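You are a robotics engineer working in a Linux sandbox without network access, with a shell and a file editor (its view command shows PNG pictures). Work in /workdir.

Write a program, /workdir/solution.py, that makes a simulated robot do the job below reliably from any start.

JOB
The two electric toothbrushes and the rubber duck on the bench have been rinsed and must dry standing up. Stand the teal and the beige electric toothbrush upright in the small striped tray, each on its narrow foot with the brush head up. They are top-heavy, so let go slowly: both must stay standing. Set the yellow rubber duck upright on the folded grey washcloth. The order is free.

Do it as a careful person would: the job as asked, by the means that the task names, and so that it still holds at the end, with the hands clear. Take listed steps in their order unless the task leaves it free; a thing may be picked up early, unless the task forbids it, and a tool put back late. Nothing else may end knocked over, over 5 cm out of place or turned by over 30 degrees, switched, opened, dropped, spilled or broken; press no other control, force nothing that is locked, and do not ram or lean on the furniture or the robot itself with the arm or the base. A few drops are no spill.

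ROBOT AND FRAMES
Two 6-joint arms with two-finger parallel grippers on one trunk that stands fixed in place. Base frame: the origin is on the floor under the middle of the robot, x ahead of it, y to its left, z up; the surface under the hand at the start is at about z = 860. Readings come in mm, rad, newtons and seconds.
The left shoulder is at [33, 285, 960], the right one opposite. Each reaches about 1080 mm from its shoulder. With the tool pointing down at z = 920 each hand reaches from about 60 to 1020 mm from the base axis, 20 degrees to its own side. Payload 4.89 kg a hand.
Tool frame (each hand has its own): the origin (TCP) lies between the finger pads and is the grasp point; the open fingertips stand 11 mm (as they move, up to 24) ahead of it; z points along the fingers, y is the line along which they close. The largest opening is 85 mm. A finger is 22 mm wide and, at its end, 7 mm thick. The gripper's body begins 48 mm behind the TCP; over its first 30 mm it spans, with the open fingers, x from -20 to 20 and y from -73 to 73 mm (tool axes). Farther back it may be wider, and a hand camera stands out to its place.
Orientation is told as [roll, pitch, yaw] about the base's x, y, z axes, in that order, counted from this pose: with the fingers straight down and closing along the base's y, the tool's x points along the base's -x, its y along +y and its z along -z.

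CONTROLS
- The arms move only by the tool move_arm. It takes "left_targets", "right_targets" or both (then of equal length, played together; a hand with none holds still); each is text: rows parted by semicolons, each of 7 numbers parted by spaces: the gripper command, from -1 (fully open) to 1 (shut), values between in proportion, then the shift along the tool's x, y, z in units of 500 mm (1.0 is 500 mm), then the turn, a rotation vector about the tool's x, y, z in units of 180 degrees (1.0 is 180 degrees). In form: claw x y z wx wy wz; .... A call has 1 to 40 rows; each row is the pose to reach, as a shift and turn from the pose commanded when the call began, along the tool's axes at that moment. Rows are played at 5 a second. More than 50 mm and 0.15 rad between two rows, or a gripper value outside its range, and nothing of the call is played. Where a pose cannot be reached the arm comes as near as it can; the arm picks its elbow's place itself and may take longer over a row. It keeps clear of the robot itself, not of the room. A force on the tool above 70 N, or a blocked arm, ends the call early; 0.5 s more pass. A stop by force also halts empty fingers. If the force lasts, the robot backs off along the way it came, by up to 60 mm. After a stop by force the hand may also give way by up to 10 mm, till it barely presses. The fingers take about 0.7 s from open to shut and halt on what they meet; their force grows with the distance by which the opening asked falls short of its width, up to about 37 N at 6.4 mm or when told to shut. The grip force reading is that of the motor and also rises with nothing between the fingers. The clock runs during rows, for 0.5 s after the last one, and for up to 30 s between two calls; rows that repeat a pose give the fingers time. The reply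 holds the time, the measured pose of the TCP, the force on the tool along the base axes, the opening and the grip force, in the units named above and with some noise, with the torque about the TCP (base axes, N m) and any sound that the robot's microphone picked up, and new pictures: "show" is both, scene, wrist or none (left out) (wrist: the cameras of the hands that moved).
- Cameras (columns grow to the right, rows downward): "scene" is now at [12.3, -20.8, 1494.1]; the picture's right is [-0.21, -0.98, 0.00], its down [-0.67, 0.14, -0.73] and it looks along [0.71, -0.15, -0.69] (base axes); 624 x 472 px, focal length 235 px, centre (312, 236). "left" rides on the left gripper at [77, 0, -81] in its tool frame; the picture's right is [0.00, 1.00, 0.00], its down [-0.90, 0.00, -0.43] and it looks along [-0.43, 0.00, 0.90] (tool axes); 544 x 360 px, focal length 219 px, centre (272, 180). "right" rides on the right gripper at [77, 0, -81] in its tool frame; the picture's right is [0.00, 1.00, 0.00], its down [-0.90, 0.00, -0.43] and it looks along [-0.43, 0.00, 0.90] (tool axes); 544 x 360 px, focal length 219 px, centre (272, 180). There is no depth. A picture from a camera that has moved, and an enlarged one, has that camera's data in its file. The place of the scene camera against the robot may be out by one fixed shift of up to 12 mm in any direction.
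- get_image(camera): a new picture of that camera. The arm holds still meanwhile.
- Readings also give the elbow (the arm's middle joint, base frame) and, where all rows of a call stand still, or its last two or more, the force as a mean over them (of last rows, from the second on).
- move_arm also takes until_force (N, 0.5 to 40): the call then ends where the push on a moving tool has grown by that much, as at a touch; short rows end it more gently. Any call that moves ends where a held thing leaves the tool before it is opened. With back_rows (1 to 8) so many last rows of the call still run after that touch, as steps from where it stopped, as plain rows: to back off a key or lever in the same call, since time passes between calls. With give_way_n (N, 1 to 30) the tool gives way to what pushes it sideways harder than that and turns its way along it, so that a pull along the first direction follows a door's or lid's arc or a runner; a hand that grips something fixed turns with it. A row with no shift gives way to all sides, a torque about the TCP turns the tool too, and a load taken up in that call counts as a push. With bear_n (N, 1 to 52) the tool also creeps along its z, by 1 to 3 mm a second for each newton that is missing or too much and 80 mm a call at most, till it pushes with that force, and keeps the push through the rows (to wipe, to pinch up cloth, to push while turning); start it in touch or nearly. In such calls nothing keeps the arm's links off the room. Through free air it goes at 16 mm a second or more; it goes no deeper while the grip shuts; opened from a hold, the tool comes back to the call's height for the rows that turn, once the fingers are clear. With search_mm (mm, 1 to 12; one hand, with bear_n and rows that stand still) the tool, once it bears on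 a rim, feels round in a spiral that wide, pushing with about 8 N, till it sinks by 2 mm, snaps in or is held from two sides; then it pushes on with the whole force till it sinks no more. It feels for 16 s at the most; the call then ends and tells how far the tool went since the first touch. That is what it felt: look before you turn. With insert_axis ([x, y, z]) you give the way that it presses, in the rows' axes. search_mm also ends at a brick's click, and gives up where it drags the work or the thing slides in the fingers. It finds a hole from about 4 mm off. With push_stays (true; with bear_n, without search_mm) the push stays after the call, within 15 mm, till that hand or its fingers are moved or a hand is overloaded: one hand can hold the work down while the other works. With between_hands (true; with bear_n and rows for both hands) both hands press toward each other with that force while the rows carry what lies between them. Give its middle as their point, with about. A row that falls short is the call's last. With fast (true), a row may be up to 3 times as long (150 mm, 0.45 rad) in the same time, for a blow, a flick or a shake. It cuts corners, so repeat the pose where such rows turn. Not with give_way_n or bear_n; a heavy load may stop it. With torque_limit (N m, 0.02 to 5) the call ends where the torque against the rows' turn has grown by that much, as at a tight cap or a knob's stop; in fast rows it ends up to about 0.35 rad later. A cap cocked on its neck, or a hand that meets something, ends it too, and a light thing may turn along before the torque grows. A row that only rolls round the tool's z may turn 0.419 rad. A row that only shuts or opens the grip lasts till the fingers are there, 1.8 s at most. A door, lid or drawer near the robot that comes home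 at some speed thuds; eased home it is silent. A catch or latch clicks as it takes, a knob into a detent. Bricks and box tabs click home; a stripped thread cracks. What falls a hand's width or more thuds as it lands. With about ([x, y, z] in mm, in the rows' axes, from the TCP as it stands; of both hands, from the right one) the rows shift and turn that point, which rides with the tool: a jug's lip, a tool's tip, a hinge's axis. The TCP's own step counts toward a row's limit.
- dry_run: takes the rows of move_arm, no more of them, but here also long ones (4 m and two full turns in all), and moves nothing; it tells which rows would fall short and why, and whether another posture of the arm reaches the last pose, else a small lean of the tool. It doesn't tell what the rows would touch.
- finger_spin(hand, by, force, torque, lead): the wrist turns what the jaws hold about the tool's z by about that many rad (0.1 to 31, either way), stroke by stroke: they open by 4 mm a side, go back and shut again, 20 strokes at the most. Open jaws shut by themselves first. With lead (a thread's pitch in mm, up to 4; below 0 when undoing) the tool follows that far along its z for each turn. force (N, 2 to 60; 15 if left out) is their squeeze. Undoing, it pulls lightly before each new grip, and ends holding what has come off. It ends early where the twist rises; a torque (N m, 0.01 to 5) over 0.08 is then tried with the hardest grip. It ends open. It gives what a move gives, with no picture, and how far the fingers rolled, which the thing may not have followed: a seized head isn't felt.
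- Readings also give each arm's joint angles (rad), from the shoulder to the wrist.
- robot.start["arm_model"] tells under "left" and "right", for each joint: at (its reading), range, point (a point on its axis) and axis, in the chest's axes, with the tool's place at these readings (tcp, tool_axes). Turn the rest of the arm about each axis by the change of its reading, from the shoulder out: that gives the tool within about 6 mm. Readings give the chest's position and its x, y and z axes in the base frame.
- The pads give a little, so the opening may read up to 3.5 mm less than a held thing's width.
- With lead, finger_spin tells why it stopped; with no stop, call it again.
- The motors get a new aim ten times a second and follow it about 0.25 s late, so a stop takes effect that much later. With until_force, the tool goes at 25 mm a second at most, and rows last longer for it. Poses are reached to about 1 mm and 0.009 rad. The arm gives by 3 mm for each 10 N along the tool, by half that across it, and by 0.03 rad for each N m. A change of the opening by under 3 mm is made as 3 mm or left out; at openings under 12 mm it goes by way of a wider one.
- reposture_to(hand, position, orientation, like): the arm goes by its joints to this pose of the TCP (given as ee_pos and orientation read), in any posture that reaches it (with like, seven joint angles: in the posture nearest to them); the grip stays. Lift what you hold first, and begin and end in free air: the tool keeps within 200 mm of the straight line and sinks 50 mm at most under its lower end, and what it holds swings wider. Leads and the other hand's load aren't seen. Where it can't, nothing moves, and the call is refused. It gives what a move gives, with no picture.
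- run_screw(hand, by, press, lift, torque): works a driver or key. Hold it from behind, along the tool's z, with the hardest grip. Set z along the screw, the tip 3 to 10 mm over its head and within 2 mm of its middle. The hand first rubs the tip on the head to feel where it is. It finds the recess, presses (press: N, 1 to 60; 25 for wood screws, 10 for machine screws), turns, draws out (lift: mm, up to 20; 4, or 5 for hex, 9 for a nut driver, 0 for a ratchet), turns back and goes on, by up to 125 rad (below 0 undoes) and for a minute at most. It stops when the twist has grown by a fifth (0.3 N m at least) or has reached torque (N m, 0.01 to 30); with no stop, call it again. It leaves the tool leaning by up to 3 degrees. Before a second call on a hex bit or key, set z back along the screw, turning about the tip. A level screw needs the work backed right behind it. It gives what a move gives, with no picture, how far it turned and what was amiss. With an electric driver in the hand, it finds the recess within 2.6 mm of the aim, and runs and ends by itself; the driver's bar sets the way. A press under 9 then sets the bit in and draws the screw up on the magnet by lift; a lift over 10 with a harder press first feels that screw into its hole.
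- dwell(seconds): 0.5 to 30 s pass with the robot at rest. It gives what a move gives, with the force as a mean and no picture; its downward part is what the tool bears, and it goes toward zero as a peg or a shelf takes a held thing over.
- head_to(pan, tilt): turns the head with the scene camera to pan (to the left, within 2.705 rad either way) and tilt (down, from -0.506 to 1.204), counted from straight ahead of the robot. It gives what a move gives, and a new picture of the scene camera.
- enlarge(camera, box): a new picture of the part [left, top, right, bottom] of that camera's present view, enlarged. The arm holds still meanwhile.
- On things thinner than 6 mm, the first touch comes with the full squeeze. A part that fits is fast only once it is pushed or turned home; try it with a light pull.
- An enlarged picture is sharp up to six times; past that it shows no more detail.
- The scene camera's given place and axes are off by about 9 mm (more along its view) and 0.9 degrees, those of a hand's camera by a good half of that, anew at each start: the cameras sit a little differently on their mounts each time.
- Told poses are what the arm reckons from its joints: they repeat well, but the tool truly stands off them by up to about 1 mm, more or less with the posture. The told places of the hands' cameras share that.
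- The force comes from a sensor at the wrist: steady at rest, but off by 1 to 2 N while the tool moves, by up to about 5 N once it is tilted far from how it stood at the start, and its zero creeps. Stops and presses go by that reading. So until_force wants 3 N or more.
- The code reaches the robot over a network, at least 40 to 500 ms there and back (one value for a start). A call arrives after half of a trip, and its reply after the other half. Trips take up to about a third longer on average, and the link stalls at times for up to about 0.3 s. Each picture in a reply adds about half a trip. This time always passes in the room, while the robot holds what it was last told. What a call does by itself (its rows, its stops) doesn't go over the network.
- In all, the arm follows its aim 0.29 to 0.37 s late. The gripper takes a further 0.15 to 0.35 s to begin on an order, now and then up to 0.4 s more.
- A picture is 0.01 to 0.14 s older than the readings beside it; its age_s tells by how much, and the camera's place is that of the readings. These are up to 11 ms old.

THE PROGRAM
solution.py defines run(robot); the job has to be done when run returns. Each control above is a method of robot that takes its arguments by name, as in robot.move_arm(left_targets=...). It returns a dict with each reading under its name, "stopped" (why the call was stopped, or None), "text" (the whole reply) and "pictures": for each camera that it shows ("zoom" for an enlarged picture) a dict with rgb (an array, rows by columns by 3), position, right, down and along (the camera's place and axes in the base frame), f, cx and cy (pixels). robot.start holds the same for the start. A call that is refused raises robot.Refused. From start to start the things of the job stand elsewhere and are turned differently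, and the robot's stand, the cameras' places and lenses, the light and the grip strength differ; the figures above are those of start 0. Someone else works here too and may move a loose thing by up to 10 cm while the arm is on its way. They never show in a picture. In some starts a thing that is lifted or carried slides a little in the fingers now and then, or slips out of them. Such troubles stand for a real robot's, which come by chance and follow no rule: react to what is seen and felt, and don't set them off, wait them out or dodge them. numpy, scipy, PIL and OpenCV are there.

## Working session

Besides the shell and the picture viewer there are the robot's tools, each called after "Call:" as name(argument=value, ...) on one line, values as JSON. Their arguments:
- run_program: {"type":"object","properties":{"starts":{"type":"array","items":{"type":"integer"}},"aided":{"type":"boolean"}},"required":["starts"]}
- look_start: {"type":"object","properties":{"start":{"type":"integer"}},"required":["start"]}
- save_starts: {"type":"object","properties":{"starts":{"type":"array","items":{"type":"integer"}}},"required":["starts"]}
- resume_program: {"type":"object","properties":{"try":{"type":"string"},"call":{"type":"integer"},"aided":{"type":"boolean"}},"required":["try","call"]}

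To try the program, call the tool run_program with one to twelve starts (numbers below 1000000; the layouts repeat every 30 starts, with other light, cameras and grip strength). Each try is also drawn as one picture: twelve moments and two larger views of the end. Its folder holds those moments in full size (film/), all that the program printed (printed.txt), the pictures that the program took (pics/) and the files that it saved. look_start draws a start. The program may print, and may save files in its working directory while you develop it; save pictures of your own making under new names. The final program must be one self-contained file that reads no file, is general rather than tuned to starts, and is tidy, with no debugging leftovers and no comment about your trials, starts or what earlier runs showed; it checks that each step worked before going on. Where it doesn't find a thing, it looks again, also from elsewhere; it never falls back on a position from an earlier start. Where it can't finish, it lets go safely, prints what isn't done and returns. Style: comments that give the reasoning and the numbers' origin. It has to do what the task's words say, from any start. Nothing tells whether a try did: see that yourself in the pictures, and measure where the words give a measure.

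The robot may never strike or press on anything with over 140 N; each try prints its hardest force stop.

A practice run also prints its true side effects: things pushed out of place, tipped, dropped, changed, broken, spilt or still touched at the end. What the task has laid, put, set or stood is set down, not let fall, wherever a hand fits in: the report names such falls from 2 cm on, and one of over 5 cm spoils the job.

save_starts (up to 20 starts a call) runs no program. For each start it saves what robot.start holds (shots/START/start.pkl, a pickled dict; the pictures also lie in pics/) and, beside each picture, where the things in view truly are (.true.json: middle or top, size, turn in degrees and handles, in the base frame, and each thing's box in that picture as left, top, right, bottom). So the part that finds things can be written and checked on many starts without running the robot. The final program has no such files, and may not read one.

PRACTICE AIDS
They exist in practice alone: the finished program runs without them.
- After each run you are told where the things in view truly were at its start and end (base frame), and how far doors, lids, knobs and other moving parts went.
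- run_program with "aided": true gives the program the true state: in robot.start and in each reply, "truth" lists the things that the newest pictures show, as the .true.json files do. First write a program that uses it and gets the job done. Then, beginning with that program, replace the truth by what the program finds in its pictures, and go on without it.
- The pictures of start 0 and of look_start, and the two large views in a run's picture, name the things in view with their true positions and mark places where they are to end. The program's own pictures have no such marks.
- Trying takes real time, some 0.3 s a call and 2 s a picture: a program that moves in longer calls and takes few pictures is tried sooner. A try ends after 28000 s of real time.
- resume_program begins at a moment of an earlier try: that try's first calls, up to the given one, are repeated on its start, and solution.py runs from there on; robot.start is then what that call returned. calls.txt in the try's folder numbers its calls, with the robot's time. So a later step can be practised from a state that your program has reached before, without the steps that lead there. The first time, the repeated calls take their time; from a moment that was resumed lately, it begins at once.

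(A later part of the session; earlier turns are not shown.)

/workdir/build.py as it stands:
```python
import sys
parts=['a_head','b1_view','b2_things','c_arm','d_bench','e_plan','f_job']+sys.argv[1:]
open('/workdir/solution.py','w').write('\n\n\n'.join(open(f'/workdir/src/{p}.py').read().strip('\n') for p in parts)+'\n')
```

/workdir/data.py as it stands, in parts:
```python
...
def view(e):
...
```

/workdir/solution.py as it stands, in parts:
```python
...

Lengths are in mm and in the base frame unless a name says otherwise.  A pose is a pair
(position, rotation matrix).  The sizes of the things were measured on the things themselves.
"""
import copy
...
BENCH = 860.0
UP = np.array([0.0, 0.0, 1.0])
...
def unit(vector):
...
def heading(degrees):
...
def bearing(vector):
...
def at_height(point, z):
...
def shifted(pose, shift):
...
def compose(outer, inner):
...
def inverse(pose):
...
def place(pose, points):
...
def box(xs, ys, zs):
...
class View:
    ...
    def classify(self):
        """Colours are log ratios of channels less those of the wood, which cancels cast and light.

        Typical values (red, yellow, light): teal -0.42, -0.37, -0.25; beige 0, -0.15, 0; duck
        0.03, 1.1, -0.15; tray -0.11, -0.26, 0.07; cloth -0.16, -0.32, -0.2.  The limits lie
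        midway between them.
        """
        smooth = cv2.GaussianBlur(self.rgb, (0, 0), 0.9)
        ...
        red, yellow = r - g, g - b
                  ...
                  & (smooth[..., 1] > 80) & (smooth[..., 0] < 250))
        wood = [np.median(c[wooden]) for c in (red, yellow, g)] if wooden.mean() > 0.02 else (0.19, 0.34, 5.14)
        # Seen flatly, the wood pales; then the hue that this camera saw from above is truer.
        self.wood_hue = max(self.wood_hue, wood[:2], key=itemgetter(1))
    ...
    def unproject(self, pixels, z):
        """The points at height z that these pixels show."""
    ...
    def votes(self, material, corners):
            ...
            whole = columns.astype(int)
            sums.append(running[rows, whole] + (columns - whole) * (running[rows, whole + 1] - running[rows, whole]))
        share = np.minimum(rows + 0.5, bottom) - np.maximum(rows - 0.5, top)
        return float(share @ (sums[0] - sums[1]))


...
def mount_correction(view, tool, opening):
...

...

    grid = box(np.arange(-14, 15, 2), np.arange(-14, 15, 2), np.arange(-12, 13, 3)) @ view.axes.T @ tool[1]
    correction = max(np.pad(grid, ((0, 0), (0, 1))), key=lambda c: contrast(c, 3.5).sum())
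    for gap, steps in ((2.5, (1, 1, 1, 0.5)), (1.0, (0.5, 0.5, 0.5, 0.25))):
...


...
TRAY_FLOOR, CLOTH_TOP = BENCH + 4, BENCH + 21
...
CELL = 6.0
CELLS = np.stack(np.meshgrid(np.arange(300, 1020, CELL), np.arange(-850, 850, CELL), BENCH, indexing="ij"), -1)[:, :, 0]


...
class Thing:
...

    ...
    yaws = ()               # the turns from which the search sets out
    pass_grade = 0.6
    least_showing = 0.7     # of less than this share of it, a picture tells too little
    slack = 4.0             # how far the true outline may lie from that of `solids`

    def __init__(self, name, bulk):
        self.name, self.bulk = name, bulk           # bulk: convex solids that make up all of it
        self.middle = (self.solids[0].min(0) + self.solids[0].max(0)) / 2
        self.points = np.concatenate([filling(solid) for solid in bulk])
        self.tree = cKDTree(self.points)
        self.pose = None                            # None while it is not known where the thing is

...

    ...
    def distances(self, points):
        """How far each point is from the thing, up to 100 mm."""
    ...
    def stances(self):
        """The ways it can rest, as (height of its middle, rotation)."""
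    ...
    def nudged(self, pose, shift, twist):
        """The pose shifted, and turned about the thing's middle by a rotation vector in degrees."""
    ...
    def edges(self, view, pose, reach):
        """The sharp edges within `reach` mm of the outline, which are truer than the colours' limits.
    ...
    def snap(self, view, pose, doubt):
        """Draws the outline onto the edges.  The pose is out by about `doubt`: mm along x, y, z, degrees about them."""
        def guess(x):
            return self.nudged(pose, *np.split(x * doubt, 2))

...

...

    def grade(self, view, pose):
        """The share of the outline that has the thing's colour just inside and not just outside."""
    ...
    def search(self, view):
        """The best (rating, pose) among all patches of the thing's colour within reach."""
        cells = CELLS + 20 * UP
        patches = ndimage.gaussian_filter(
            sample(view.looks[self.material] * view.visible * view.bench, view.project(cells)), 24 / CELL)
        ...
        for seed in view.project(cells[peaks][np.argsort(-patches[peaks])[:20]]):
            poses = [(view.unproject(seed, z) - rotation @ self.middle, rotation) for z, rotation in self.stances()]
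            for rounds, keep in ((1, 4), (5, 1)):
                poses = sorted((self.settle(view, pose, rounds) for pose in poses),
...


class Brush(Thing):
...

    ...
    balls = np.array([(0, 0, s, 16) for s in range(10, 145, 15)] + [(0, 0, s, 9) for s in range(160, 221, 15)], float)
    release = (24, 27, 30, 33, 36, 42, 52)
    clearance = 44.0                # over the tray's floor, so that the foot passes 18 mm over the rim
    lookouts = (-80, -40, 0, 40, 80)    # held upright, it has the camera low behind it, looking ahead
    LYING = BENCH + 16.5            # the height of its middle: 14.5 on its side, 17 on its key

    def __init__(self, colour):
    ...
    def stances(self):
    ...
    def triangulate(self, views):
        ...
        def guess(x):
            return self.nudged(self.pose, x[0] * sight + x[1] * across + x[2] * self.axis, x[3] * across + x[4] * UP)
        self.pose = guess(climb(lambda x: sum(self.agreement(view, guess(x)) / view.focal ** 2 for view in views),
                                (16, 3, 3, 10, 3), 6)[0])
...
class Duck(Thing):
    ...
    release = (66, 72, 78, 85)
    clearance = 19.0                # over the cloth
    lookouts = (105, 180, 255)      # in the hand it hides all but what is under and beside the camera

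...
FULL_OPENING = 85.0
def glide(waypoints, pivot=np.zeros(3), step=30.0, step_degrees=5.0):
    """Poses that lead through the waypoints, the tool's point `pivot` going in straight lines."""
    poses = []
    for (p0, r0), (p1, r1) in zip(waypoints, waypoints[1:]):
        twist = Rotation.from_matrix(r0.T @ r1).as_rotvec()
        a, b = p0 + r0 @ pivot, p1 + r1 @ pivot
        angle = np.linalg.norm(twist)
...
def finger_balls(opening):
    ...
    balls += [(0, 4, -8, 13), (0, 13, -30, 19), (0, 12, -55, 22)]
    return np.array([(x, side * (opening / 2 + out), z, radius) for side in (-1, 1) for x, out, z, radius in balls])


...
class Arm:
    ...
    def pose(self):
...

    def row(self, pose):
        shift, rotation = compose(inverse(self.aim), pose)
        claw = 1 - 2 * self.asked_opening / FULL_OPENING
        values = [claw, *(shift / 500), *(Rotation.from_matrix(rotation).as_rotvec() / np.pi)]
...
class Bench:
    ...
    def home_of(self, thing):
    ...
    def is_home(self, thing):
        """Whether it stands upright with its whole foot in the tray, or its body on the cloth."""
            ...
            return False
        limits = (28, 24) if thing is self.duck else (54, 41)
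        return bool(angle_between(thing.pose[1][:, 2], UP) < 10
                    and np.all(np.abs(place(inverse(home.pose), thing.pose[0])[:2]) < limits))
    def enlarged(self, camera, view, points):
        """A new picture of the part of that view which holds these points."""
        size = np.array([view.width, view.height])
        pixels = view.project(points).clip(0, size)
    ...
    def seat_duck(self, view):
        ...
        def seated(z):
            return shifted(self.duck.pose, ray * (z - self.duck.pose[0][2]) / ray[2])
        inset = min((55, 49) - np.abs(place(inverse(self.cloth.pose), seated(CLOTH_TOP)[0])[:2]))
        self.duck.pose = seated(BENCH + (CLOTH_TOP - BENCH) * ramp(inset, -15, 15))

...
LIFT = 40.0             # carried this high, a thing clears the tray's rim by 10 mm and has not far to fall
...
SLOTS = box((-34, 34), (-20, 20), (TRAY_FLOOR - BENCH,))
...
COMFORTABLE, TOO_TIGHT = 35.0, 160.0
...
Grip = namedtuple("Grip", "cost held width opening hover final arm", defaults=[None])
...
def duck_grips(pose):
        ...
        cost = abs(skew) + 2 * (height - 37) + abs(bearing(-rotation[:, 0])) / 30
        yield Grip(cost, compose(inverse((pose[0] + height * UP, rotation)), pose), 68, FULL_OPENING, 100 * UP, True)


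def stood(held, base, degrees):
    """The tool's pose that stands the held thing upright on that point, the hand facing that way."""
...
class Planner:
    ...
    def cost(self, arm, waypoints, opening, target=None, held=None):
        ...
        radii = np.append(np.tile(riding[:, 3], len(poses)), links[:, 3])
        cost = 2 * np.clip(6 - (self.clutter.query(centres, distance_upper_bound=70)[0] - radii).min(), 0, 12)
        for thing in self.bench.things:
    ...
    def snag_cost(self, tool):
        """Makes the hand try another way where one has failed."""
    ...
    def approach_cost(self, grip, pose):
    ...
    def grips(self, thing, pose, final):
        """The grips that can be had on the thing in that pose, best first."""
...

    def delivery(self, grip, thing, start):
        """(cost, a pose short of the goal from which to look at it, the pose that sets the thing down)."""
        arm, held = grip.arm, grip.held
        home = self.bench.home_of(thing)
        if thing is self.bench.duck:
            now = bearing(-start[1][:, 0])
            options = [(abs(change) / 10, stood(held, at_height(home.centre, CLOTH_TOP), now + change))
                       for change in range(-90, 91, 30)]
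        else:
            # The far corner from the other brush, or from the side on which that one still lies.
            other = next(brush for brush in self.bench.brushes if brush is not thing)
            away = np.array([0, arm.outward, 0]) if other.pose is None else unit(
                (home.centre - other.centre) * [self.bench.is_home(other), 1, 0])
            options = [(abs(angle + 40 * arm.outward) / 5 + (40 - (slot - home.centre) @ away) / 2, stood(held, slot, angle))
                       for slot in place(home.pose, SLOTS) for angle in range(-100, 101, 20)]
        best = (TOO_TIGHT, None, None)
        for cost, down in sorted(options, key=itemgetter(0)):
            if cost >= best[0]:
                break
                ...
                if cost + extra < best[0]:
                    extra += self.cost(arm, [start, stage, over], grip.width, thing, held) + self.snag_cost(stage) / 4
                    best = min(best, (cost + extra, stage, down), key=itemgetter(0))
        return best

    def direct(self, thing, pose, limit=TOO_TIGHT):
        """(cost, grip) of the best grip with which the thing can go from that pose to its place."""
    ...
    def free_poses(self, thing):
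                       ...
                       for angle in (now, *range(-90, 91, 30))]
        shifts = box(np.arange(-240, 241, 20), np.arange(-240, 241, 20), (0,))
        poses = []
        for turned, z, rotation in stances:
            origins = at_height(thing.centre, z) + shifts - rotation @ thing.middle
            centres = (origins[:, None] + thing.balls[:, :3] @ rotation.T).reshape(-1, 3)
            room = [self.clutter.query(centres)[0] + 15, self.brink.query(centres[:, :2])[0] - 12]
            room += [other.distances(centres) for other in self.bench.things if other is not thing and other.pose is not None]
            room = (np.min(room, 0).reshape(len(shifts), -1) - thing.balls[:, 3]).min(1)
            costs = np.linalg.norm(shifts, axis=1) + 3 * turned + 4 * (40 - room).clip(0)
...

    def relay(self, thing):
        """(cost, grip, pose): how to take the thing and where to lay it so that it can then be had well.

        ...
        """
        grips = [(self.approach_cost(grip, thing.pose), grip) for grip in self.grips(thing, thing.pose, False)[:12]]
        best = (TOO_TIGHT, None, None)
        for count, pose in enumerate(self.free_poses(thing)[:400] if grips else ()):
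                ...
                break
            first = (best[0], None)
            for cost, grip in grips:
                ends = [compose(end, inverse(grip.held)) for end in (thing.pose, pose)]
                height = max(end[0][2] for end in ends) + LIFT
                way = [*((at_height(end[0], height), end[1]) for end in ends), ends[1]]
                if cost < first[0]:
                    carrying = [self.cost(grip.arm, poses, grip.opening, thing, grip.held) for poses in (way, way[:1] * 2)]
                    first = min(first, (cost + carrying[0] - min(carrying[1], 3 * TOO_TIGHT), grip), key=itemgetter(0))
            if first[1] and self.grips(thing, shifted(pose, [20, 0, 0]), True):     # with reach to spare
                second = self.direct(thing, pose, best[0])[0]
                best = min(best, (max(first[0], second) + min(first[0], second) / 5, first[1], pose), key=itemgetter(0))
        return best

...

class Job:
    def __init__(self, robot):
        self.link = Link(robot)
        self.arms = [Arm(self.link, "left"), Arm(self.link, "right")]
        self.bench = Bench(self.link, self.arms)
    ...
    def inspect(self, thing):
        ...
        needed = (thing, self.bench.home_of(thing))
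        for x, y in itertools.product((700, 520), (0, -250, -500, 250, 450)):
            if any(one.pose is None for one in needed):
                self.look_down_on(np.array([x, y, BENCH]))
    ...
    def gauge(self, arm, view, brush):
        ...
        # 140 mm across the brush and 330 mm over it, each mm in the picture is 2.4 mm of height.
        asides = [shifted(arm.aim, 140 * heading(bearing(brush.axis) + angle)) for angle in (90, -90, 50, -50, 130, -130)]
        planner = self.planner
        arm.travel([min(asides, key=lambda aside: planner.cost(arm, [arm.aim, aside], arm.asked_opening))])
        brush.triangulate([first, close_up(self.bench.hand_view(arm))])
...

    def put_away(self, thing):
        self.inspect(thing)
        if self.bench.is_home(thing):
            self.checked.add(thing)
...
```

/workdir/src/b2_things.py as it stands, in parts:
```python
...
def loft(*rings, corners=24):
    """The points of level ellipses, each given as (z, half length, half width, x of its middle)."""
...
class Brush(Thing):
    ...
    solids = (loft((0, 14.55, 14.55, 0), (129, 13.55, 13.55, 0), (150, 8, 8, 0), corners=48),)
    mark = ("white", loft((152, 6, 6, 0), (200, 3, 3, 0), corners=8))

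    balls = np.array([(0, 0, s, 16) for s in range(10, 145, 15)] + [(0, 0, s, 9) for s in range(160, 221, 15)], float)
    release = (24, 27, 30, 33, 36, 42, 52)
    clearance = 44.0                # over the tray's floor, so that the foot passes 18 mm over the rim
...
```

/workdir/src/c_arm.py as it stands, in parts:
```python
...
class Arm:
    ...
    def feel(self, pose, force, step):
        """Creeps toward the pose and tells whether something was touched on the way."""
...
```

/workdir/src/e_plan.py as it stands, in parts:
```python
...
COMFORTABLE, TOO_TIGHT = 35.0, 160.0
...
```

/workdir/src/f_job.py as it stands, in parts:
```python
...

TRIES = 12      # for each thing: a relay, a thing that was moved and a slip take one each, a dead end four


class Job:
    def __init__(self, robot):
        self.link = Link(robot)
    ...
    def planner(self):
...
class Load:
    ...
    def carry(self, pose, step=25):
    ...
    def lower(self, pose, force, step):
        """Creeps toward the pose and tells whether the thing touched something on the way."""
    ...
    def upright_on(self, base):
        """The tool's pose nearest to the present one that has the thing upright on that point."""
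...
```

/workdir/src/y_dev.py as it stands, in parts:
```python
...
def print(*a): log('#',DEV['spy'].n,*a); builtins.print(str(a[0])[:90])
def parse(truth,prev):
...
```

```bash
cd /workdir && cp -r src src_bak3 && cat > tidy.py <<'E'
def edit(name,*pairs):
    s=open(f'src/{name}.py').read()
    for a,b in pairs:
        assert s.count(a)==1,(name,a,s.count(a))
        s=s.replace(a,b)
    open(f'src/{name}.py','w').write(s)

edit('a_head',('''Lengths are in mm and in the base frame unless a name says otherwise.  A pose is a pair
(position, rotation matrix).  The sizes of the things were measured on the things themselves.
''','''For each thing in turn: the head looks over the bench, a hand looks down on the thing, the planner
picks the arm and grip that leave most room, and the hand takes the thing, looks at its place once
more, sets it down by feel and sees that it stands.  A thing that can't be had in a grip fit for
setting it down is first laid where it can.  When a step fails, the hand lets go safely and all
begins anew with a look over the bench.

Lengths are in mm and in the base frame unless a name says otherwise.  A pose is a pair
(position, rotation matrix).  Sizes and colours are those measured on the things themselves.
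'''))

edit('b1_view',
('''        0.03, 1.1, -0.15; tray -0.11, -0.26, 0.07; cloth -0.16, -0.32, -0.2.  The limits lie
        midway between them.
''','''        0.03, 1.1, -0.15; tray -0.11, -0.26, 0.07; cloth -0.16, -0.32, -0.2.  The limits lie
        midway between them; only that of teal lies nearer to grey, as glare pales the teal.
'''),
('''        wood = [np.median(c[wooden]) for c in (red, yellow, g)] if wooden.mean() > 0.02 else (0.19, 0.34, 5.14)
''','''        wood = (0.19, 0.34, 5.14)       # its values in neutral light, for a picture that shows next to none
        if wooden.mean() > 0.02:
            wood = [np.median(channel[wooden]) for channel in (red, yellow, g)]
'''),
('''            sums.append(running[rows, whole] + (columns - whole) * (running[rows, whole + 1] - running[rows, whole]))
''','''            part = columns - whole
            sums.append((1 - part) * running[rows, whole] + part * running[rows, whole + 1])
'''),
('''    grid = box(np.arange(-14, 15, 2), np.arange(-14, 15, 2), np.arange(-12, 13, 3)) @ view.axes.T @ tool[1]
''','''    # A coarse grid over nearly three times the mount's usual error, then two ever finer climbs.
    grid = box(np.arange(-14, 15, 2), np.arange(-14, 15, 2), np.arange(-12, 13, 3)) @ view.axes.T @ tool[1]
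'''))

edit('b2_things',
('''CELLS = np.stack(np.meshgrid(np.arange(300, 1020, CELL), np.arange(-850, 850, CELL), BENCH, indexing="ij"), -1)[:, :, 0]
''','''CELLS = np.array([box((x,), np.arange(-850, 850, CELL), (BENCH,)) for x in np.arange(300, 1020, CELL)])
'''),
('''        """Draws the outline onto the edges.  The pose is out by about `doubt`: mm along x, y, z, degrees about them."""
''','''        """Draws the outline onto the edges, which are good to 0.7 pixels.

        The pose is out by about `doubt`: mm along x, y and z, then degrees about them.
        """
'''),
('''        cells = CELLS + 20 * UP
        patches = ndimage''','''        cells = CELLS + 20 * UP                                 # about half as high as the things
        patches = ndimage'''),
('''            poses = [(view.unproject(seed, z) - rotation @ self.middle, rotation) for z, rotation in self.stances()]
''','''            poses = [(view.unproject(seed, z) - axes @ self.middle, axes) for z, axes in self.stances()]
'''),
('''            return self.nudged(self.pose, x[0] * sight + x[1] * across + x[2] * self.axis, x[3] * across + x[4] * UP)
''','''            return self.nudged(self.pose, x[:3] @ [sight, across, self.axis], x[3:] @ [across, UP])
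'''),
('''    pass_grade = 0.6
''','''    pass_grade = 0.6        # where the thing truly is, grade() gives 0.7 to 1
'''),
('''    slack = 4.0             # how far the true outline may lie from that of `solids`
''','''    slack = 4.0             # how far the true outline may lie from that of `solids`

    # Of things that are carried:
    balls = None            # balls (x, y, z, radius) that cover it
    release = ()            # the openings by which it is let go; the gripper's least step is 3 mm
    clearance = 0.0         # how high it is held over its place before it is lowered
    lookouts = ()           # the directions from its place, counted from the tool's x, from which that shows
'''),
('''    release = (24, 27, 30, 33, 36, 42, 52)
''','''    release = (24, 27, 30, 33, 36, 42, 52)      # the first two only ease the squeeze
'''),
('''    clearance = 44.0                # over the tray's floor, so that the foot passes 18 mm over the rim
    lookouts = (-80, -40, 0, 40, 80)    # held upright, it has the camera low behind it, looking ahead
    LYING = BENCH + 16.5            # the height of its middle: 14.5 on its side, 17 on its key
''','''    clearance = 44.0                            # so that the foot passes 18 mm over the tray's rim
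    lookouts = (-80, -40, 0, 40, 80)            # held upright, it has the camera low behind it, looking ahead
    LYING = BENCH + 16.5                        # the height of its middle: 14.5 on its side, 17 on its key
'''),
('''    clearance = 19.0                # over the cloth
''','''    clearance = 19.0                # so it stays at the height at which it is carried
'''))

edit('c_arm',
('''    return np.array([(x, side * (opening / 2 + out), z, radius) for side in (-1, 1) for x, out, z, radius in balls])
''','''    return np.array([(x, side * (opening / 2 + out), z, r) for side in (-1, 1) for x, out, z, r in balls])
'''),
('''    """Poses that lead through the waypoints, the tool's point `pivot` going in straight lines."""
''','''    """Poses that lead through the waypoints, the tool's point `pivot` going in straight lines.

    The steps stay under move_arm's limits of 50 mm and 8.6 degrees a row.
    """
'''),
('''    def row(self, pose):
''','''    def row(self, pose):
        """The pose and the opening asked for as a row of move_arm."""
'''))

edit('d_bench',
('''        limits = (28, 24) if thing is self.duck else (54, 41)
''','''        # The inner half of the cloth; the tray's floor less a foot's radius, with 7 mm for errors of sight.
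        limits = (28, 24) if thing is self.duck else (54, 41)
'''),
('''        """A new picture of the part of that view which holds these points."""
''','''        """A new picture of the part of that view which holds these points, enlarged six times at most."""
'''),
('''        inset = min((55, 49) - np.abs(place(inverse(self.cloth.pose), seated(CLOTH_TOP)[0])[:2]))
''','''        # How far its middle is within the cloth's 110 x 98 mm; near the edge it rests on both.
        inset = min((55, 49) - np.abs(place(inverse(self.cloth.pose), seated(CLOTH_TOP)[0])[:2]))
'''))

edit('e_plan',
('''        yield Grip(cost, compose(inverse((pose[0] + height * UP, rotation)), pose), 68, FULL_OPENING, 100 * UP, True)
''','''        held = compose(inverse((pose[0] + height * UP, rotation)), pose)
        yield Grip(cost, held, width=68, opening=FULL_OPENING, hover=100 * UP, final=True)
'''),
('''    def delivery(self, grip, thing, start):
        """(cost, a pose short of the goal from which to look at it, the pose that sets the thing down)."""
        arm, held = grip.arm, grip.held
        home = self.bench.home_of(thing)
        if thing is self.bench.duck:
            now = bearing(-start[1][:, 0])
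            options = [(abs(change) / 10, stood(held, at_height(home.centre, CLOTH_TOP), now + change))
                       for change in range(-90, 91, 30)]
        else:
            # The far corner from the other brush, or from the side on which that one still lies.
            other = next(brush for brush in self.bench.brushes if brush is not thing)
            away = np.array([0, arm.outward, 0]) if other.pose is None else unit(
                (home.centre - other.centre) * [self.bench.is_home(other), 1, 0])
            options = [(abs(angle + 40 * arm.outward) / 5 + (40 - (slot - home.centre) @ away) / 2, stood(held, slot, angle))
                       for slot in place(home.pose, SLOTS) for angle in range(-100, 101, 20)]
        best = (TOO_TIGHT, None, None)
        for cost, down in sorted(options, key=itemgetter(0)):
''','''    def landings(self, grip, thing, start):
        """The poses of the tool that stand the thing in its place, each with a cost."""
        home, outward = self.bench.home_of(thing), grip.arm.outward
        if thing is self.bench.duck:
            now = bearing(-start[1][:, 0])
            return [(abs(change) / 10, stood(grip.held, at_height(home.centre, CLOTH_TOP), now + change))
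                    for change in range(-90, 91, 30)]
        # Best is the far corner from the other brush, or from the side on which that one still lies,
        # with the hand coming in from its own side by 40 degrees.
        other = next(brush for brush in self.bench.brushes if brush is not thing)
        away = np.array([0, outward, 0])
        if other.pose is not None:
            away = unit((home.centre - other.centre) * [self.bench.is_home(other), 1, 0])
        return [(abs(angle + 40 * outward) / 5 + (40 - (slot - home.centre) @ away) / 2,
                 stood(grip.held, slot, angle))
                for slot in place(home.pose, SLOTS) for angle in range(-100, 101, 20)]

    def delivery(self, grip, thing, start):
        """(cost, a pose 70 mm short of the goal from which to look at it, the pose that sets the thing down)."""
        arm, held = grip.arm, grip.held
        best = (TOO_TIGHT, None, None)
        for cost, down in sorted(self.landings(grip, thing, start), key=itemgetter(0)):
'''),
('''                    extra += self.cost(arm, [start, stage, over], grip.width, thing, held) + self.snag_cost(stage) / 4
                    best = min(best, (cost + extra, stage, down), key=itemgetter(0))
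''','''                    extra += self.cost(arm, [start, stage, over], grip.width, thing, held)
                    best = min(best, (cost + extra + self.snag_cost(stage) / 4, stage, down), key=itemgetter(0))
'''),
('''        shifts = box(np.arange(-240, 241, 20), np.arange(-240, 241, 20), (0,))
''','''        shifts = box(np.arange(-240, 241, 20), np.arange(-240, 241, 20), (0,))
        others = [other for other in self.bench.things if other is not thing and other.pose is not None]
'''),
('''            room += [other.distances(centres) for other in self.bench.things if other is not thing and other.pose is not None]
''','''            room += [other.distances(centres) for other in others]
'''),
('''            room = [self.clutter.query(centres)[0] + 15, self.brink.query(centres[:, :2])[0] - 12]
''','''            # An open finger takes 18 mm beside the thing.  Clutter is mapped too large, with its shadows.
            room = [self.clutter.query(centres)[0] + 15, self.brink.query(centres[:, :2])[0] - 12]
'''),
('''    def relay(self, thing):
''','''    def carrying_cost(self, grip, thing, pose):
        """The cost of lifting the thing over to that pose, beyond that of the tight spot where it lies."""
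        ends = [compose(end, inverse(grip.held)) for end in (thing.pose, pose)]
        height = max(end[0][2] for end in ends) + LIFT
        lifted, over = ((at_height(end[0], height), end[1]) for end in ends)
        whole, at_outset = (self.cost(grip.arm, way, grip.opening, thing, grip.held)
                            for way in ([lifted, over, ends[1]], [lifted, lifted]))
        return whole - min(at_outset, 3 * TOO_TIGHT)

    def relay(self, thing):
'''),
('''        grips = [(self.approach_cost(grip, thing.pose), grip) for grip in self.grips(thing, thing.pose, False)[:12]]
''','''        grips = self.grips(thing, thing.pose, final=False)[:12]
        costs = [self.approach_cost(grip, thing.pose) for grip in grips]
'''),
('''            first = (best[0], None)
            for cost, grip in grips:
                ends = [compose(end, inverse(grip.held)) for end in (thing.pose, pose)]
                height = max(end[0][2] for end in ends) + LIFT
                way = [*((at_height(end[0], height), end[1]) for end in ends), ends[1]]
                if cost < first[0]:
                    carrying = [self.cost(grip.arm, poses, grip.opening, thing, grip.held) for poses in (way, way[:1] * 2)]
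                    first = min(first, (cost + carrying[0] - min(carrying[1], 3 * TOO_TIGHT), grip), key=itemgetter(0))
            if first[1] and self.grips(thing, shifted(pose, [20, 0, 0]), True):     # with reach to spare
                second = self.direct(thing, pose, best[0])[0]
                best = min(best, (max(first[0], second) + min(first[0], second) / 5, first[1], pose), key=itemgetter(0))
''','''            first, chosen = best[0], None
            for cost, grip in zip(costs, grips):
                if cost < first and (total := cost + self.carrying_cost(grip, thing, pose)) < first:
                    first, chosen = total, grip
            if chosen and self.grips(thing, shifted(pose, [20, 0, 0]), final=True):     # with reach to spare
                second = self.direct(thing, pose, best[0])[0]
                best = min(best, (max(first, second) + min(first, second) / 5, chosen, pose), key=itemgetter(0))
'''),
('''        cost = 2 * np.clip(6 - (self.clutter''','''        # Clutter is known only roughly, so its cost is capped; the things of the job are known to a few mm.
        cost = 2 * np.clip(6 - (self.clutter'''))

edit('f_job',
('''        asides = [shifted(arm.aim, 140 * heading(bearing(brush.axis) + angle)) for angle in (90, -90, 50, -50, 130, -130)]
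''','''        asides = [shifted(arm.aim, 140 * heading(bearing(brush.axis) + angle))
                  for angle in (90, -90, 50, -50, 130, -130)]
'''),
('''class Job:
''','''class Job:
    """Puts one thing after the other in its place, and begins anew with a look whenever a step fails."""

'''),
('''    def put_away(self, thing):
''','''    def put_away(self, thing):
        """One trip: to the thing's place, or else to a stopover where it can be taken better."""
'''),
('''        for x, y in itertools.product((700, 520), (0, -250, -500, 250, 450)):
''','''        for x, y in itertools.product((700, 520), (0, -250, -500, 250, 450)):      # these views cover all in reach
'''))
E
python3 tidy.py && python3 build.py && awk 'length>115{print FILENAME":"FNR": "length}' src/[a-f]*.py; python3 - <<'E'
import ast,re
s=open('/workdir/solution.py').read(); t=ast.parse(s)
names=set()
for n in ast.walk(t):
    if isinstance(n,(ast.FunctionDef,ast.ClassDef)): names.add(n.name)
    elif isinstance(n,ast.Name) and isinstance(n.ctx,ast.Store): names.add(n.id)
    elif isinstance(n,ast.Attribute) and isinstance(n.ctx,ast.Store): names.add(n.attr)
    elif isinstance(n,ast.alias): names.add(n.asname or n.name)
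    elif isinstance(n,ast.arg): names.add(n.arg)
print([n for n in names if len(re.findall(r'\b'+n+r'\b',s))<2])
E
sed -n '/^class Job/,$p' solution.py
```

```text
src/b2_things.py:213: 118
[]
class Job:
    """Puts one thing after the other in its place, and begins anew with a look whenever a step fails."""

    def __init__(self, robot):
        self.link = Link(robot)
        self.arms = [Arm(self.link, "left"), Arm(self.link, "right")]
        self.bench = Bench(self.link, self.arms)
        self.checked = set()        # things that a hand's camera has seen standing free in their place

    @property
    def planner(self):
        return Planner(self.bench, self.arms)

    def run(self):
        # The duck goes first, so that nothing has to be carried past standing brushes.
        tries = {thing: 0 for thing in (self.bench.duck, *self.bench.brushes)}
        while True:
            self.attempt(self.step_back_and_look)
            self.checked = {thing for thing in self.checked if self.bench.is_home(thing)}
            waiting = [thing for thing in tries if thing not in self.checked and tries[thing] < TRIES]
            if not waiting:
                break
            thing = min(waiting, key=lambda thing: tries[thing] // 4)   # another thing may be in its way
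            setback = self.attempt(self.put_away, thing)
            tries[thing] += 4 if isinstance(setback, DeadEnd) else 1
        for thing in tries:
            if thing not in self.checked:
                print(f"Not done: the {thing.name} does not stand {self.bench.home_of(thing).where}.")

    @staticmethod
    def attempt(step, *arguments):
        """Runs the step.  Returns the setback that ended it, or None."""
        try:
            step(*arguments)
        except Setback as setback:
            print(f"Setback: {setback}.")
            return setback
        return None

    def park(self, arm):
        arm.asked_opening = FULL_OPENING
        if np.linalg.norm(arm.aim[0] - arm.rest[0]) > 10:
            arm.travel(self.planner.route(arm, arm.aim, arm.rest, FULL_OPENING)[1], step=45)

    def go(self, arm, goal):
        """Moves an empty hand.  Only one arm is ever over the bench."""
        self.park(next(other for other in self.arms if other is not arm))
        cost, waypoints = self.planner.route(arm, arm.aim, goal, arm.asked_opening)
        if cost > TOO_TIGHT:
            raise Setback(f"the {arm.side} hand has no clear way")
        arm.travel(waypoints, step=45)

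    def step_back_and_look(self):
        for arm in self.arms:
            self.park(arm)
        self.bench.survey()

    def look_down_on(self, point):
        """Looks from high up, and a little from the side so that a standing brush shows its length."""
        arm = min(self.arms, key=lambda arm: np.linalg.norm(point - arm.root))
        out = at_height(point - arm.root, 0) + [0, 100 * arm.outward, 0]
        out *= min(1, 730 / np.linalg.norm(out))                # as far as the arm reaches at that height
        self.go(arm, (at_height(arm.root + out, HIGH), FINGERS_DOWN))
        view = self.bench.hand_view(arm)
        return arm, view, self.bench.recognise([view], within=MOVED_AT_MOST)

    def inspect(self, thing):
        """Finds the thing and its place, from elsewhere if the head did not, and measures it from near by."""
        needed = (thing, self.bench.home_of(thing))
        for x, y in itertools.product((700, 520), (0, -250, -500, 250, 450)):      # these views cover all in reach
            if any(one.pose is None for one in needed):
                self.look_down_on(np.array([x, y, BENCH]))
        for one in needed:
            if one.pose is None:
                raise DeadEnd(f"the {one.name} is nowhere to be seen")
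        arm, view, missing = self.look_down_on(thing.centre)
        if thing in missing:
            thing.pose = None
            raise Setback(f"the {thing.name} is not where it seemed to be")
        if thing in self.bench.brushes and not thing.standing:
            self.gauge(arm, view, thing)

    def gauge(self, arm, view, brush):
        """Finds exactly how the brush lies.  If it may rest on something, that takes a second point of view."""
        def close_up(view):
            return self.bench.close_view(arm, view, place(brush.pose, loft((-25, 30, 30, 0), (222, 30, 30, 0))))

        first = close_up(view)
        brush.lay_flat(first)
        if self.bench.lies_free(brush):
            return
        # 140 mm across the brush and 330 mm over it, each mm in the picture is 2.4 mm of height.
        asides = [shifted(arm.aim, 140 * heading(bearing(brush.axis) + angle))
                  for angle in (90, -90, 50, -50, 130, -130)]
        planner = self.planner
        arm.travel([min(asides, key=lambda aside: planner.cost(arm, [arm.aim, aside], arm.asked_opening))])
        brush.triangulate([first, close_up(self.bench.hand_view(arm))])
        if brush.centre[2] < brush.LYING + 4:
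            brush.lay_flat(first)

    def put_away(self, thing):
        """One trip: to the thing's place, or else to a stopover where it can be taken better."""
        self.inspect(thing)
        if self.bench.is_home(thing):
            self.checked.add(thing)
            return
        planner = self.planner
        cost, grip = planner.direct(thing, thing.pose)
        stopover = None
        if grip is None or grip.cost > COMFORTABLE:
            relay_cost, relay_grip, pose = planner.relay(thing)
            if grip is None or relay_cost < cost - 20:
                grip, stopover = relay_grip, pose
        if grip is None:
            raise DeadEnd(f"there is no room to take the {thing.name}")
        arm = grip.arm
        arm.asked_opening = grip.opening
        self.go(arm, shifted(compose(thing.pose, inverse(grip.held)), grip.hover))
        load = Load(self.bench, thing, grip)
        try:
            load.take()
            if stopover:
                load.lay_down(stopover)
            else:
                self.deliver(load)
        except Setback:
            load.give_up()
            raise
        if not stopover:
            self.confirm(arm, thing)

    def deliver(self, load):
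        """Carries the thing over its place, making sure twice that this has not been moved, and sets it down."""
        arm, thing, home = load.arm, load.thing, self.bench.home_of(load.thing)
        for _ in range(5):
            _, stage, down = self.planner.delivery(load.grip._replace(held=load.held), thing, arm.aim)
            if down is None:
                raise Setback(f"there is no room to set the {thing.name} down")
            spot = place(inverse(home.pose), place(down, load.held[0]))
            load.carry(stage)
            if not self.still_there(home, arm, self.bench.hand_view(arm)):
                continue
            load.carry(load.upright_on(place(home.pose, spot) + thing.clearance * UP))
            view = self.bench.hand_view(arm)
            if self.still_there(home, arm, view):
                load.set_down(place(home.pose, spot), view)
                return
        raise Setback(f"the {home.name} is out of sight or does not stay in one place")

    def still_there(self, home, arm, view):
        """Whether the tray or the cloth is seen where it was; if so, the old and the new pose are averaged."""
        self.check_placed(view)
        self.bench.hide_in_front(view, home)
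        pose = home.relocate(view)
        if pose is None:
            self.bench.snags.append(arm.aim[0])
            return False
        shift = pose[0] - home.pose[0]
        twist = Rotation.from_matrix(pose[1] @ home.pose[1].T).as_rotvec(degrees=True)
        stayed = np.linalg.norm(shift) < 14 and np.linalg.norm(twist) < 14      # twice what two pictures differ
        home.pose = home.nudged(home.pose, shift / 2, twist / 2) if stayed else pose
        return stayed

    def check_placed(self, view):
        """Makes sure that what has been put in its place is still there, as far as this view shows it."""
        for thing in self.checked:
            own_view = view.copy()
            self.bench.hide_in_front(own_view, thing)
            if thing.gone(own_view):
                thing.pose = None
                raise Setback(f"the {thing.name} no longer stands in its place")

    def confirm(self, arm, thing):
        """Gives the thing time to rock or fall, and sees whether it stands where it was left."""
        self.link.call("dwell", seconds=1.0)
        view = self.bench.hand_view(arm)
        self.check_placed(view)
        self.bench.hide_in_front(view, thing)
        pose = thing.follow(view)
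        if pose is None or np.linalg.norm(pose[0] - thing.pose[0]) > 20:
            thing.pose = None
            raise Setback(f"the {thing.name} did not stay standing")
        self.checked.add(thing)


class Load:
    """One thing on its way through one hand: from the last look before the grip till it is let go."""

    def __init__(self, bench, thing, grip):
        self.bench, self.thing, self.grip, self.arm = bench, thing, grip, grip.arm
        self.held = None                # its pose in the tool's frame while it is held
        self.origin = thing.pose
        self.way_out = self.arm.aim

    def holds(self):
        """Whether the opening fits the thing: the pads give by up to 3.5 mm, and the duck's wings are rounded."""
        miss = abs(self.arm.opening + 1 - self.grip.width)
        return self.arm.asked_opening == 0 and miss < max(3.5, self.grip.width / 8)

    def take(self):
        """Aims anew from the hover, goes down by feel, and shuts only if the thing lies between the fingers."""
        arm, thing, grip = self.arm, self.thing, self.grip
        tool = compose(thing.pose, inverse(grip.held))
        for _ in range(4):
            self.origin = thing.pose = self.bench.track(thing, self.bench.hand_view(arm))
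            aimed, tool = tool, compose(thing.pose, inverse(grip.held))
            if np.linalg.norm(tool[0] - arm.aim[0]) < 5:
                break
            self.way_out = shifted(tool, grip.hover)
            arm.travel([shifted(aimed, 0.65 * grip.hover), shifted(tool, 0.65 * grip.hover)])
            if arm.feel(tool, 6, 20):
                self.bench.snags.append(tool[0])
                raise Setback(f"the fingers met something beside the {thing.name}")
        else:
            raise Setback(f"the {thing.name} does not stay in one place")
        arm.grip(grip.width + 10, grip.width + 5, 0)    # by steps, so that the first pad does not flick it
        if not self.holds():
            raise Setback(f"the fingers shut to {arm.opening:.0f} mm, which is not the {thing.name}")
        self.held = compose(inverse(arm.pose), thing.pose)
        self.carry(shifted(arm.aim, LIFT * UP), step=15)

    def check_hold(self):
        if not self.holds():
            raise Setback(f"the {self.thing.name} slipped out")
        self.thing.pose = compose(self.arm.pose, self.held)

    def carry(self, pose, step=25):
        self.way_out = None
        self.arm.travel([pose], pivot=self.held[0], step=step)
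        self.check_hold()

    def lower(self, pose, force, step):
        """Creeps toward the pose and tells whether the thing touched something on the way."""
        touched = self.arm.feel(pose, force, step)
        self.check_hold()
        return touched

    def upright_on(self, base):
        """The tool's pose nearest to the present one that has the thing upright on that point."""
        return stood(self.held, base, bearing(self.arm.aim[1][:, 1]) - 90)

    def measure(self, view):
        """Finds how the brush sits between the pads, where it may have sagged, turned or slid."""
        brush = self.thing
        lower_half = place(brush.pose, loft((-4, 16, 16, 0), (74, 16, 16, 0)))
        close = self.bench.close_view(self.arm, view, lower_half)
        self.bench.hide_in_front(close, brush)
        close.position, close.axes = compose(inverse(self.arm.pose), (close.position, close.axes))
        for _ in range(2):      # the pads leave it free only in their own plane, the tool's x and z
            self.held = brush.snap(close, self.held, (3, 1.5, 3, 0.5, 4, 0.5))

    def set_down(self, base, view):
        """Stands the thing on that point.  A brush stays standing if it leans by less than 9 degrees."""
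        if self.thing is self.bench.duck:
            self.lower(self.upright_on(base), 6, 3)     # the cloth is too soft to be felt, so the height decides
        else:
            self.measure(view)
            self.carry(self.upright_on(base + self.thing.clearance * UP))
            if self.lower(self.upright_on(base + 9 * UP), 4, 4):
                raise Setback(f"the {self.thing.name} caught on its way into the tray")
            if not self.lower(self.upright_on(base - 10 * UP), 3.5, 1.2):
                raise Setback(f"the {self.thing.name} found no floor")
        self.let_go(backed_off(self.arm.aim))

    def lay_down(self, pose):
        """Lays the thing on the bench.  It is never pressed down, as a brush may lie on its power key."""
        tool = compose(pose, inverse(self.held))
        self.carry((at_height(tool[0], max(tool[0][2] + LIFT, self.arm.aim[0][2])), tool[1]))
        if not self.lower(shifted(tool, 12 * UP), 4, 4):
            self.lower(shifted(tool, 1.5 * UP), 3, 0.8)
        self.let_go(shifted(self.arm.aim, 80 * UP))

    def let_go(self, way_out):
        """Opens by the smallest steps that the gripper makes, so that the thing settles between the pads."""
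        self.held, self.way_out = None, way_out
        self.arm.grip(*self.thing.release)
        self.arm.travel([way_out], step=15)

    def give_up(self):
        """Puts back what is still held; else opens and leaves without sweeping over what has fallen."""
        arm = self.arm
        if self.held and self.holds():
            try:
                self.carry(shifted(arm.aim, max(BENCH + LIFT - place(arm.pose, self.held[0])[2], 1) * UP), step=10)
                self.lay_down(self.origin)
                return
            except Setback as setback:
                print(f"Setback: {setback}.")
            if self.held and self.holds():
                arm.feel(shifted(arm.aim, -2 * LIFT * UP), 3.5, 2)
        if self.held:
            self.thing.pose = None
        if arm.asked_opening == 0:
            arm.grip(*self.thing.release)
        arm.play(glide([arm.aim, self.way_out or shifted(arm.aim, 80 * UP)], step=20))


def run(robot):
    Job(robot).run()
```

```bash
cd /workdir && python3 - <<'E'
exec(open('tidy.py').read().split("edit('a_head'")[0])
edit('b2_things',('''    mark = ("white", loft((152, 6, 6, 0), (200, 3, 3, 0), corners=8))

    balls = np.array([(0, 0, s, 16) for s in range(10, 145, 15)] + [(0, 0, s, 9) for s in range(160, 221, 15)], float)
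''','''    mark = ("white", loft((152, 6, 6, 0), (200, 3, 3, 0), corners=8))
    balls = np.array([(0, 0, z, 16.0) for z in range(10, 145, 15)] + [(0, 0, z, 9) for z in range(160, 221, 15)])
'''))
edit('f_job',('''        stopover = None
        if grip is None or grip.cost > COMFORTABLE:
            relay_cost, relay_grip, pose = planner.relay(thing)
            if grip is None or relay_cost < cost - 20:
''','''        stopover = None
        if grip is None or grip.cost > COMFORTABLE:
            relay_cost, relay_grip, pose = planner.relay(thing)
            if grip is None or relay_cost < cost - 20:          # a second trip has to gain real room
'''),
('''TRIES = 12      # for each thing: a relay, a thing that was moved and a slip take one each, a dead end four
''','''TRIES = 12      # for each thing: a relay, a thing that was moved and a slip take one each, a dead end four
# How to feel, as (force in N that counts as a touch, step a row).  The force reading of a moving tool is
# off by up to 2 N, and a stop takes effect two rows late; so the last millimetres go slowest.
APPROACH, LOWERING, TOUCHDOWN = (6.0, 20.0), (4.0, 4.0), (3.5, 1.0)
'''),
("arm.feel(tool, 6, 20)","arm.feel(tool, *APPROACH)"),
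("self.lower(self.upright_on(base), 6, 3)     # the cloth is too soft to be felt, so the height decides","self.lower(self.upright_on(base), *LOWERING)    # the cloth is too soft to be felt: the height decides"),
("base + 9 * UP), 4, 4)","base + 9 * UP), *LOWERING)"),
("base - 10 * UP), 3.5, 1.2)","base - 10 * UP), *TOUCHDOWN)"),
("shifted(tool, 12 * UP), 4, 4)","shifted(tool, 12 * UP), *LOWERING)"),
("shifted(tool, 1.5 * UP), 3, 0.8)","shifted(tool, 1.5 * UP), *TOUCHDOWN)"),
("-2 * LIFT * UP), 3.5, 2)","-2 * LIFT * UP), *TOUCHDOWN)"),
('''                self.carry(shifted(arm.aim, max(BENCH + LIFT - place(arm.pose, self.held[0])[2], 1) * UP), step=10)
''','''                rise = max(BENCH + LIFT - place(arm.pose, self.held[0])[2], 1)
                self.carry(shifted(arm.aim, rise * UP), step=10)
'''),
('''        for x, y in itertools.product((700, 520), (0, -250, -500, 250, 450)):      # these views cover all in reach
''','''        for x, y in itertools.product((700, 520), (0, -250, -500, 250, 450)):   # views that cover all in reach
'''),
('''            if np.linalg.norm(tool[0] - arm.aim[0]) < 5:
''','''            if np.linalg.norm(tool[0] - arm.aim[0]) < 5:        # the pads centre it from that far
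'''))
E
python3 build.py y_dev z_drop
```

```text
(no output)
```

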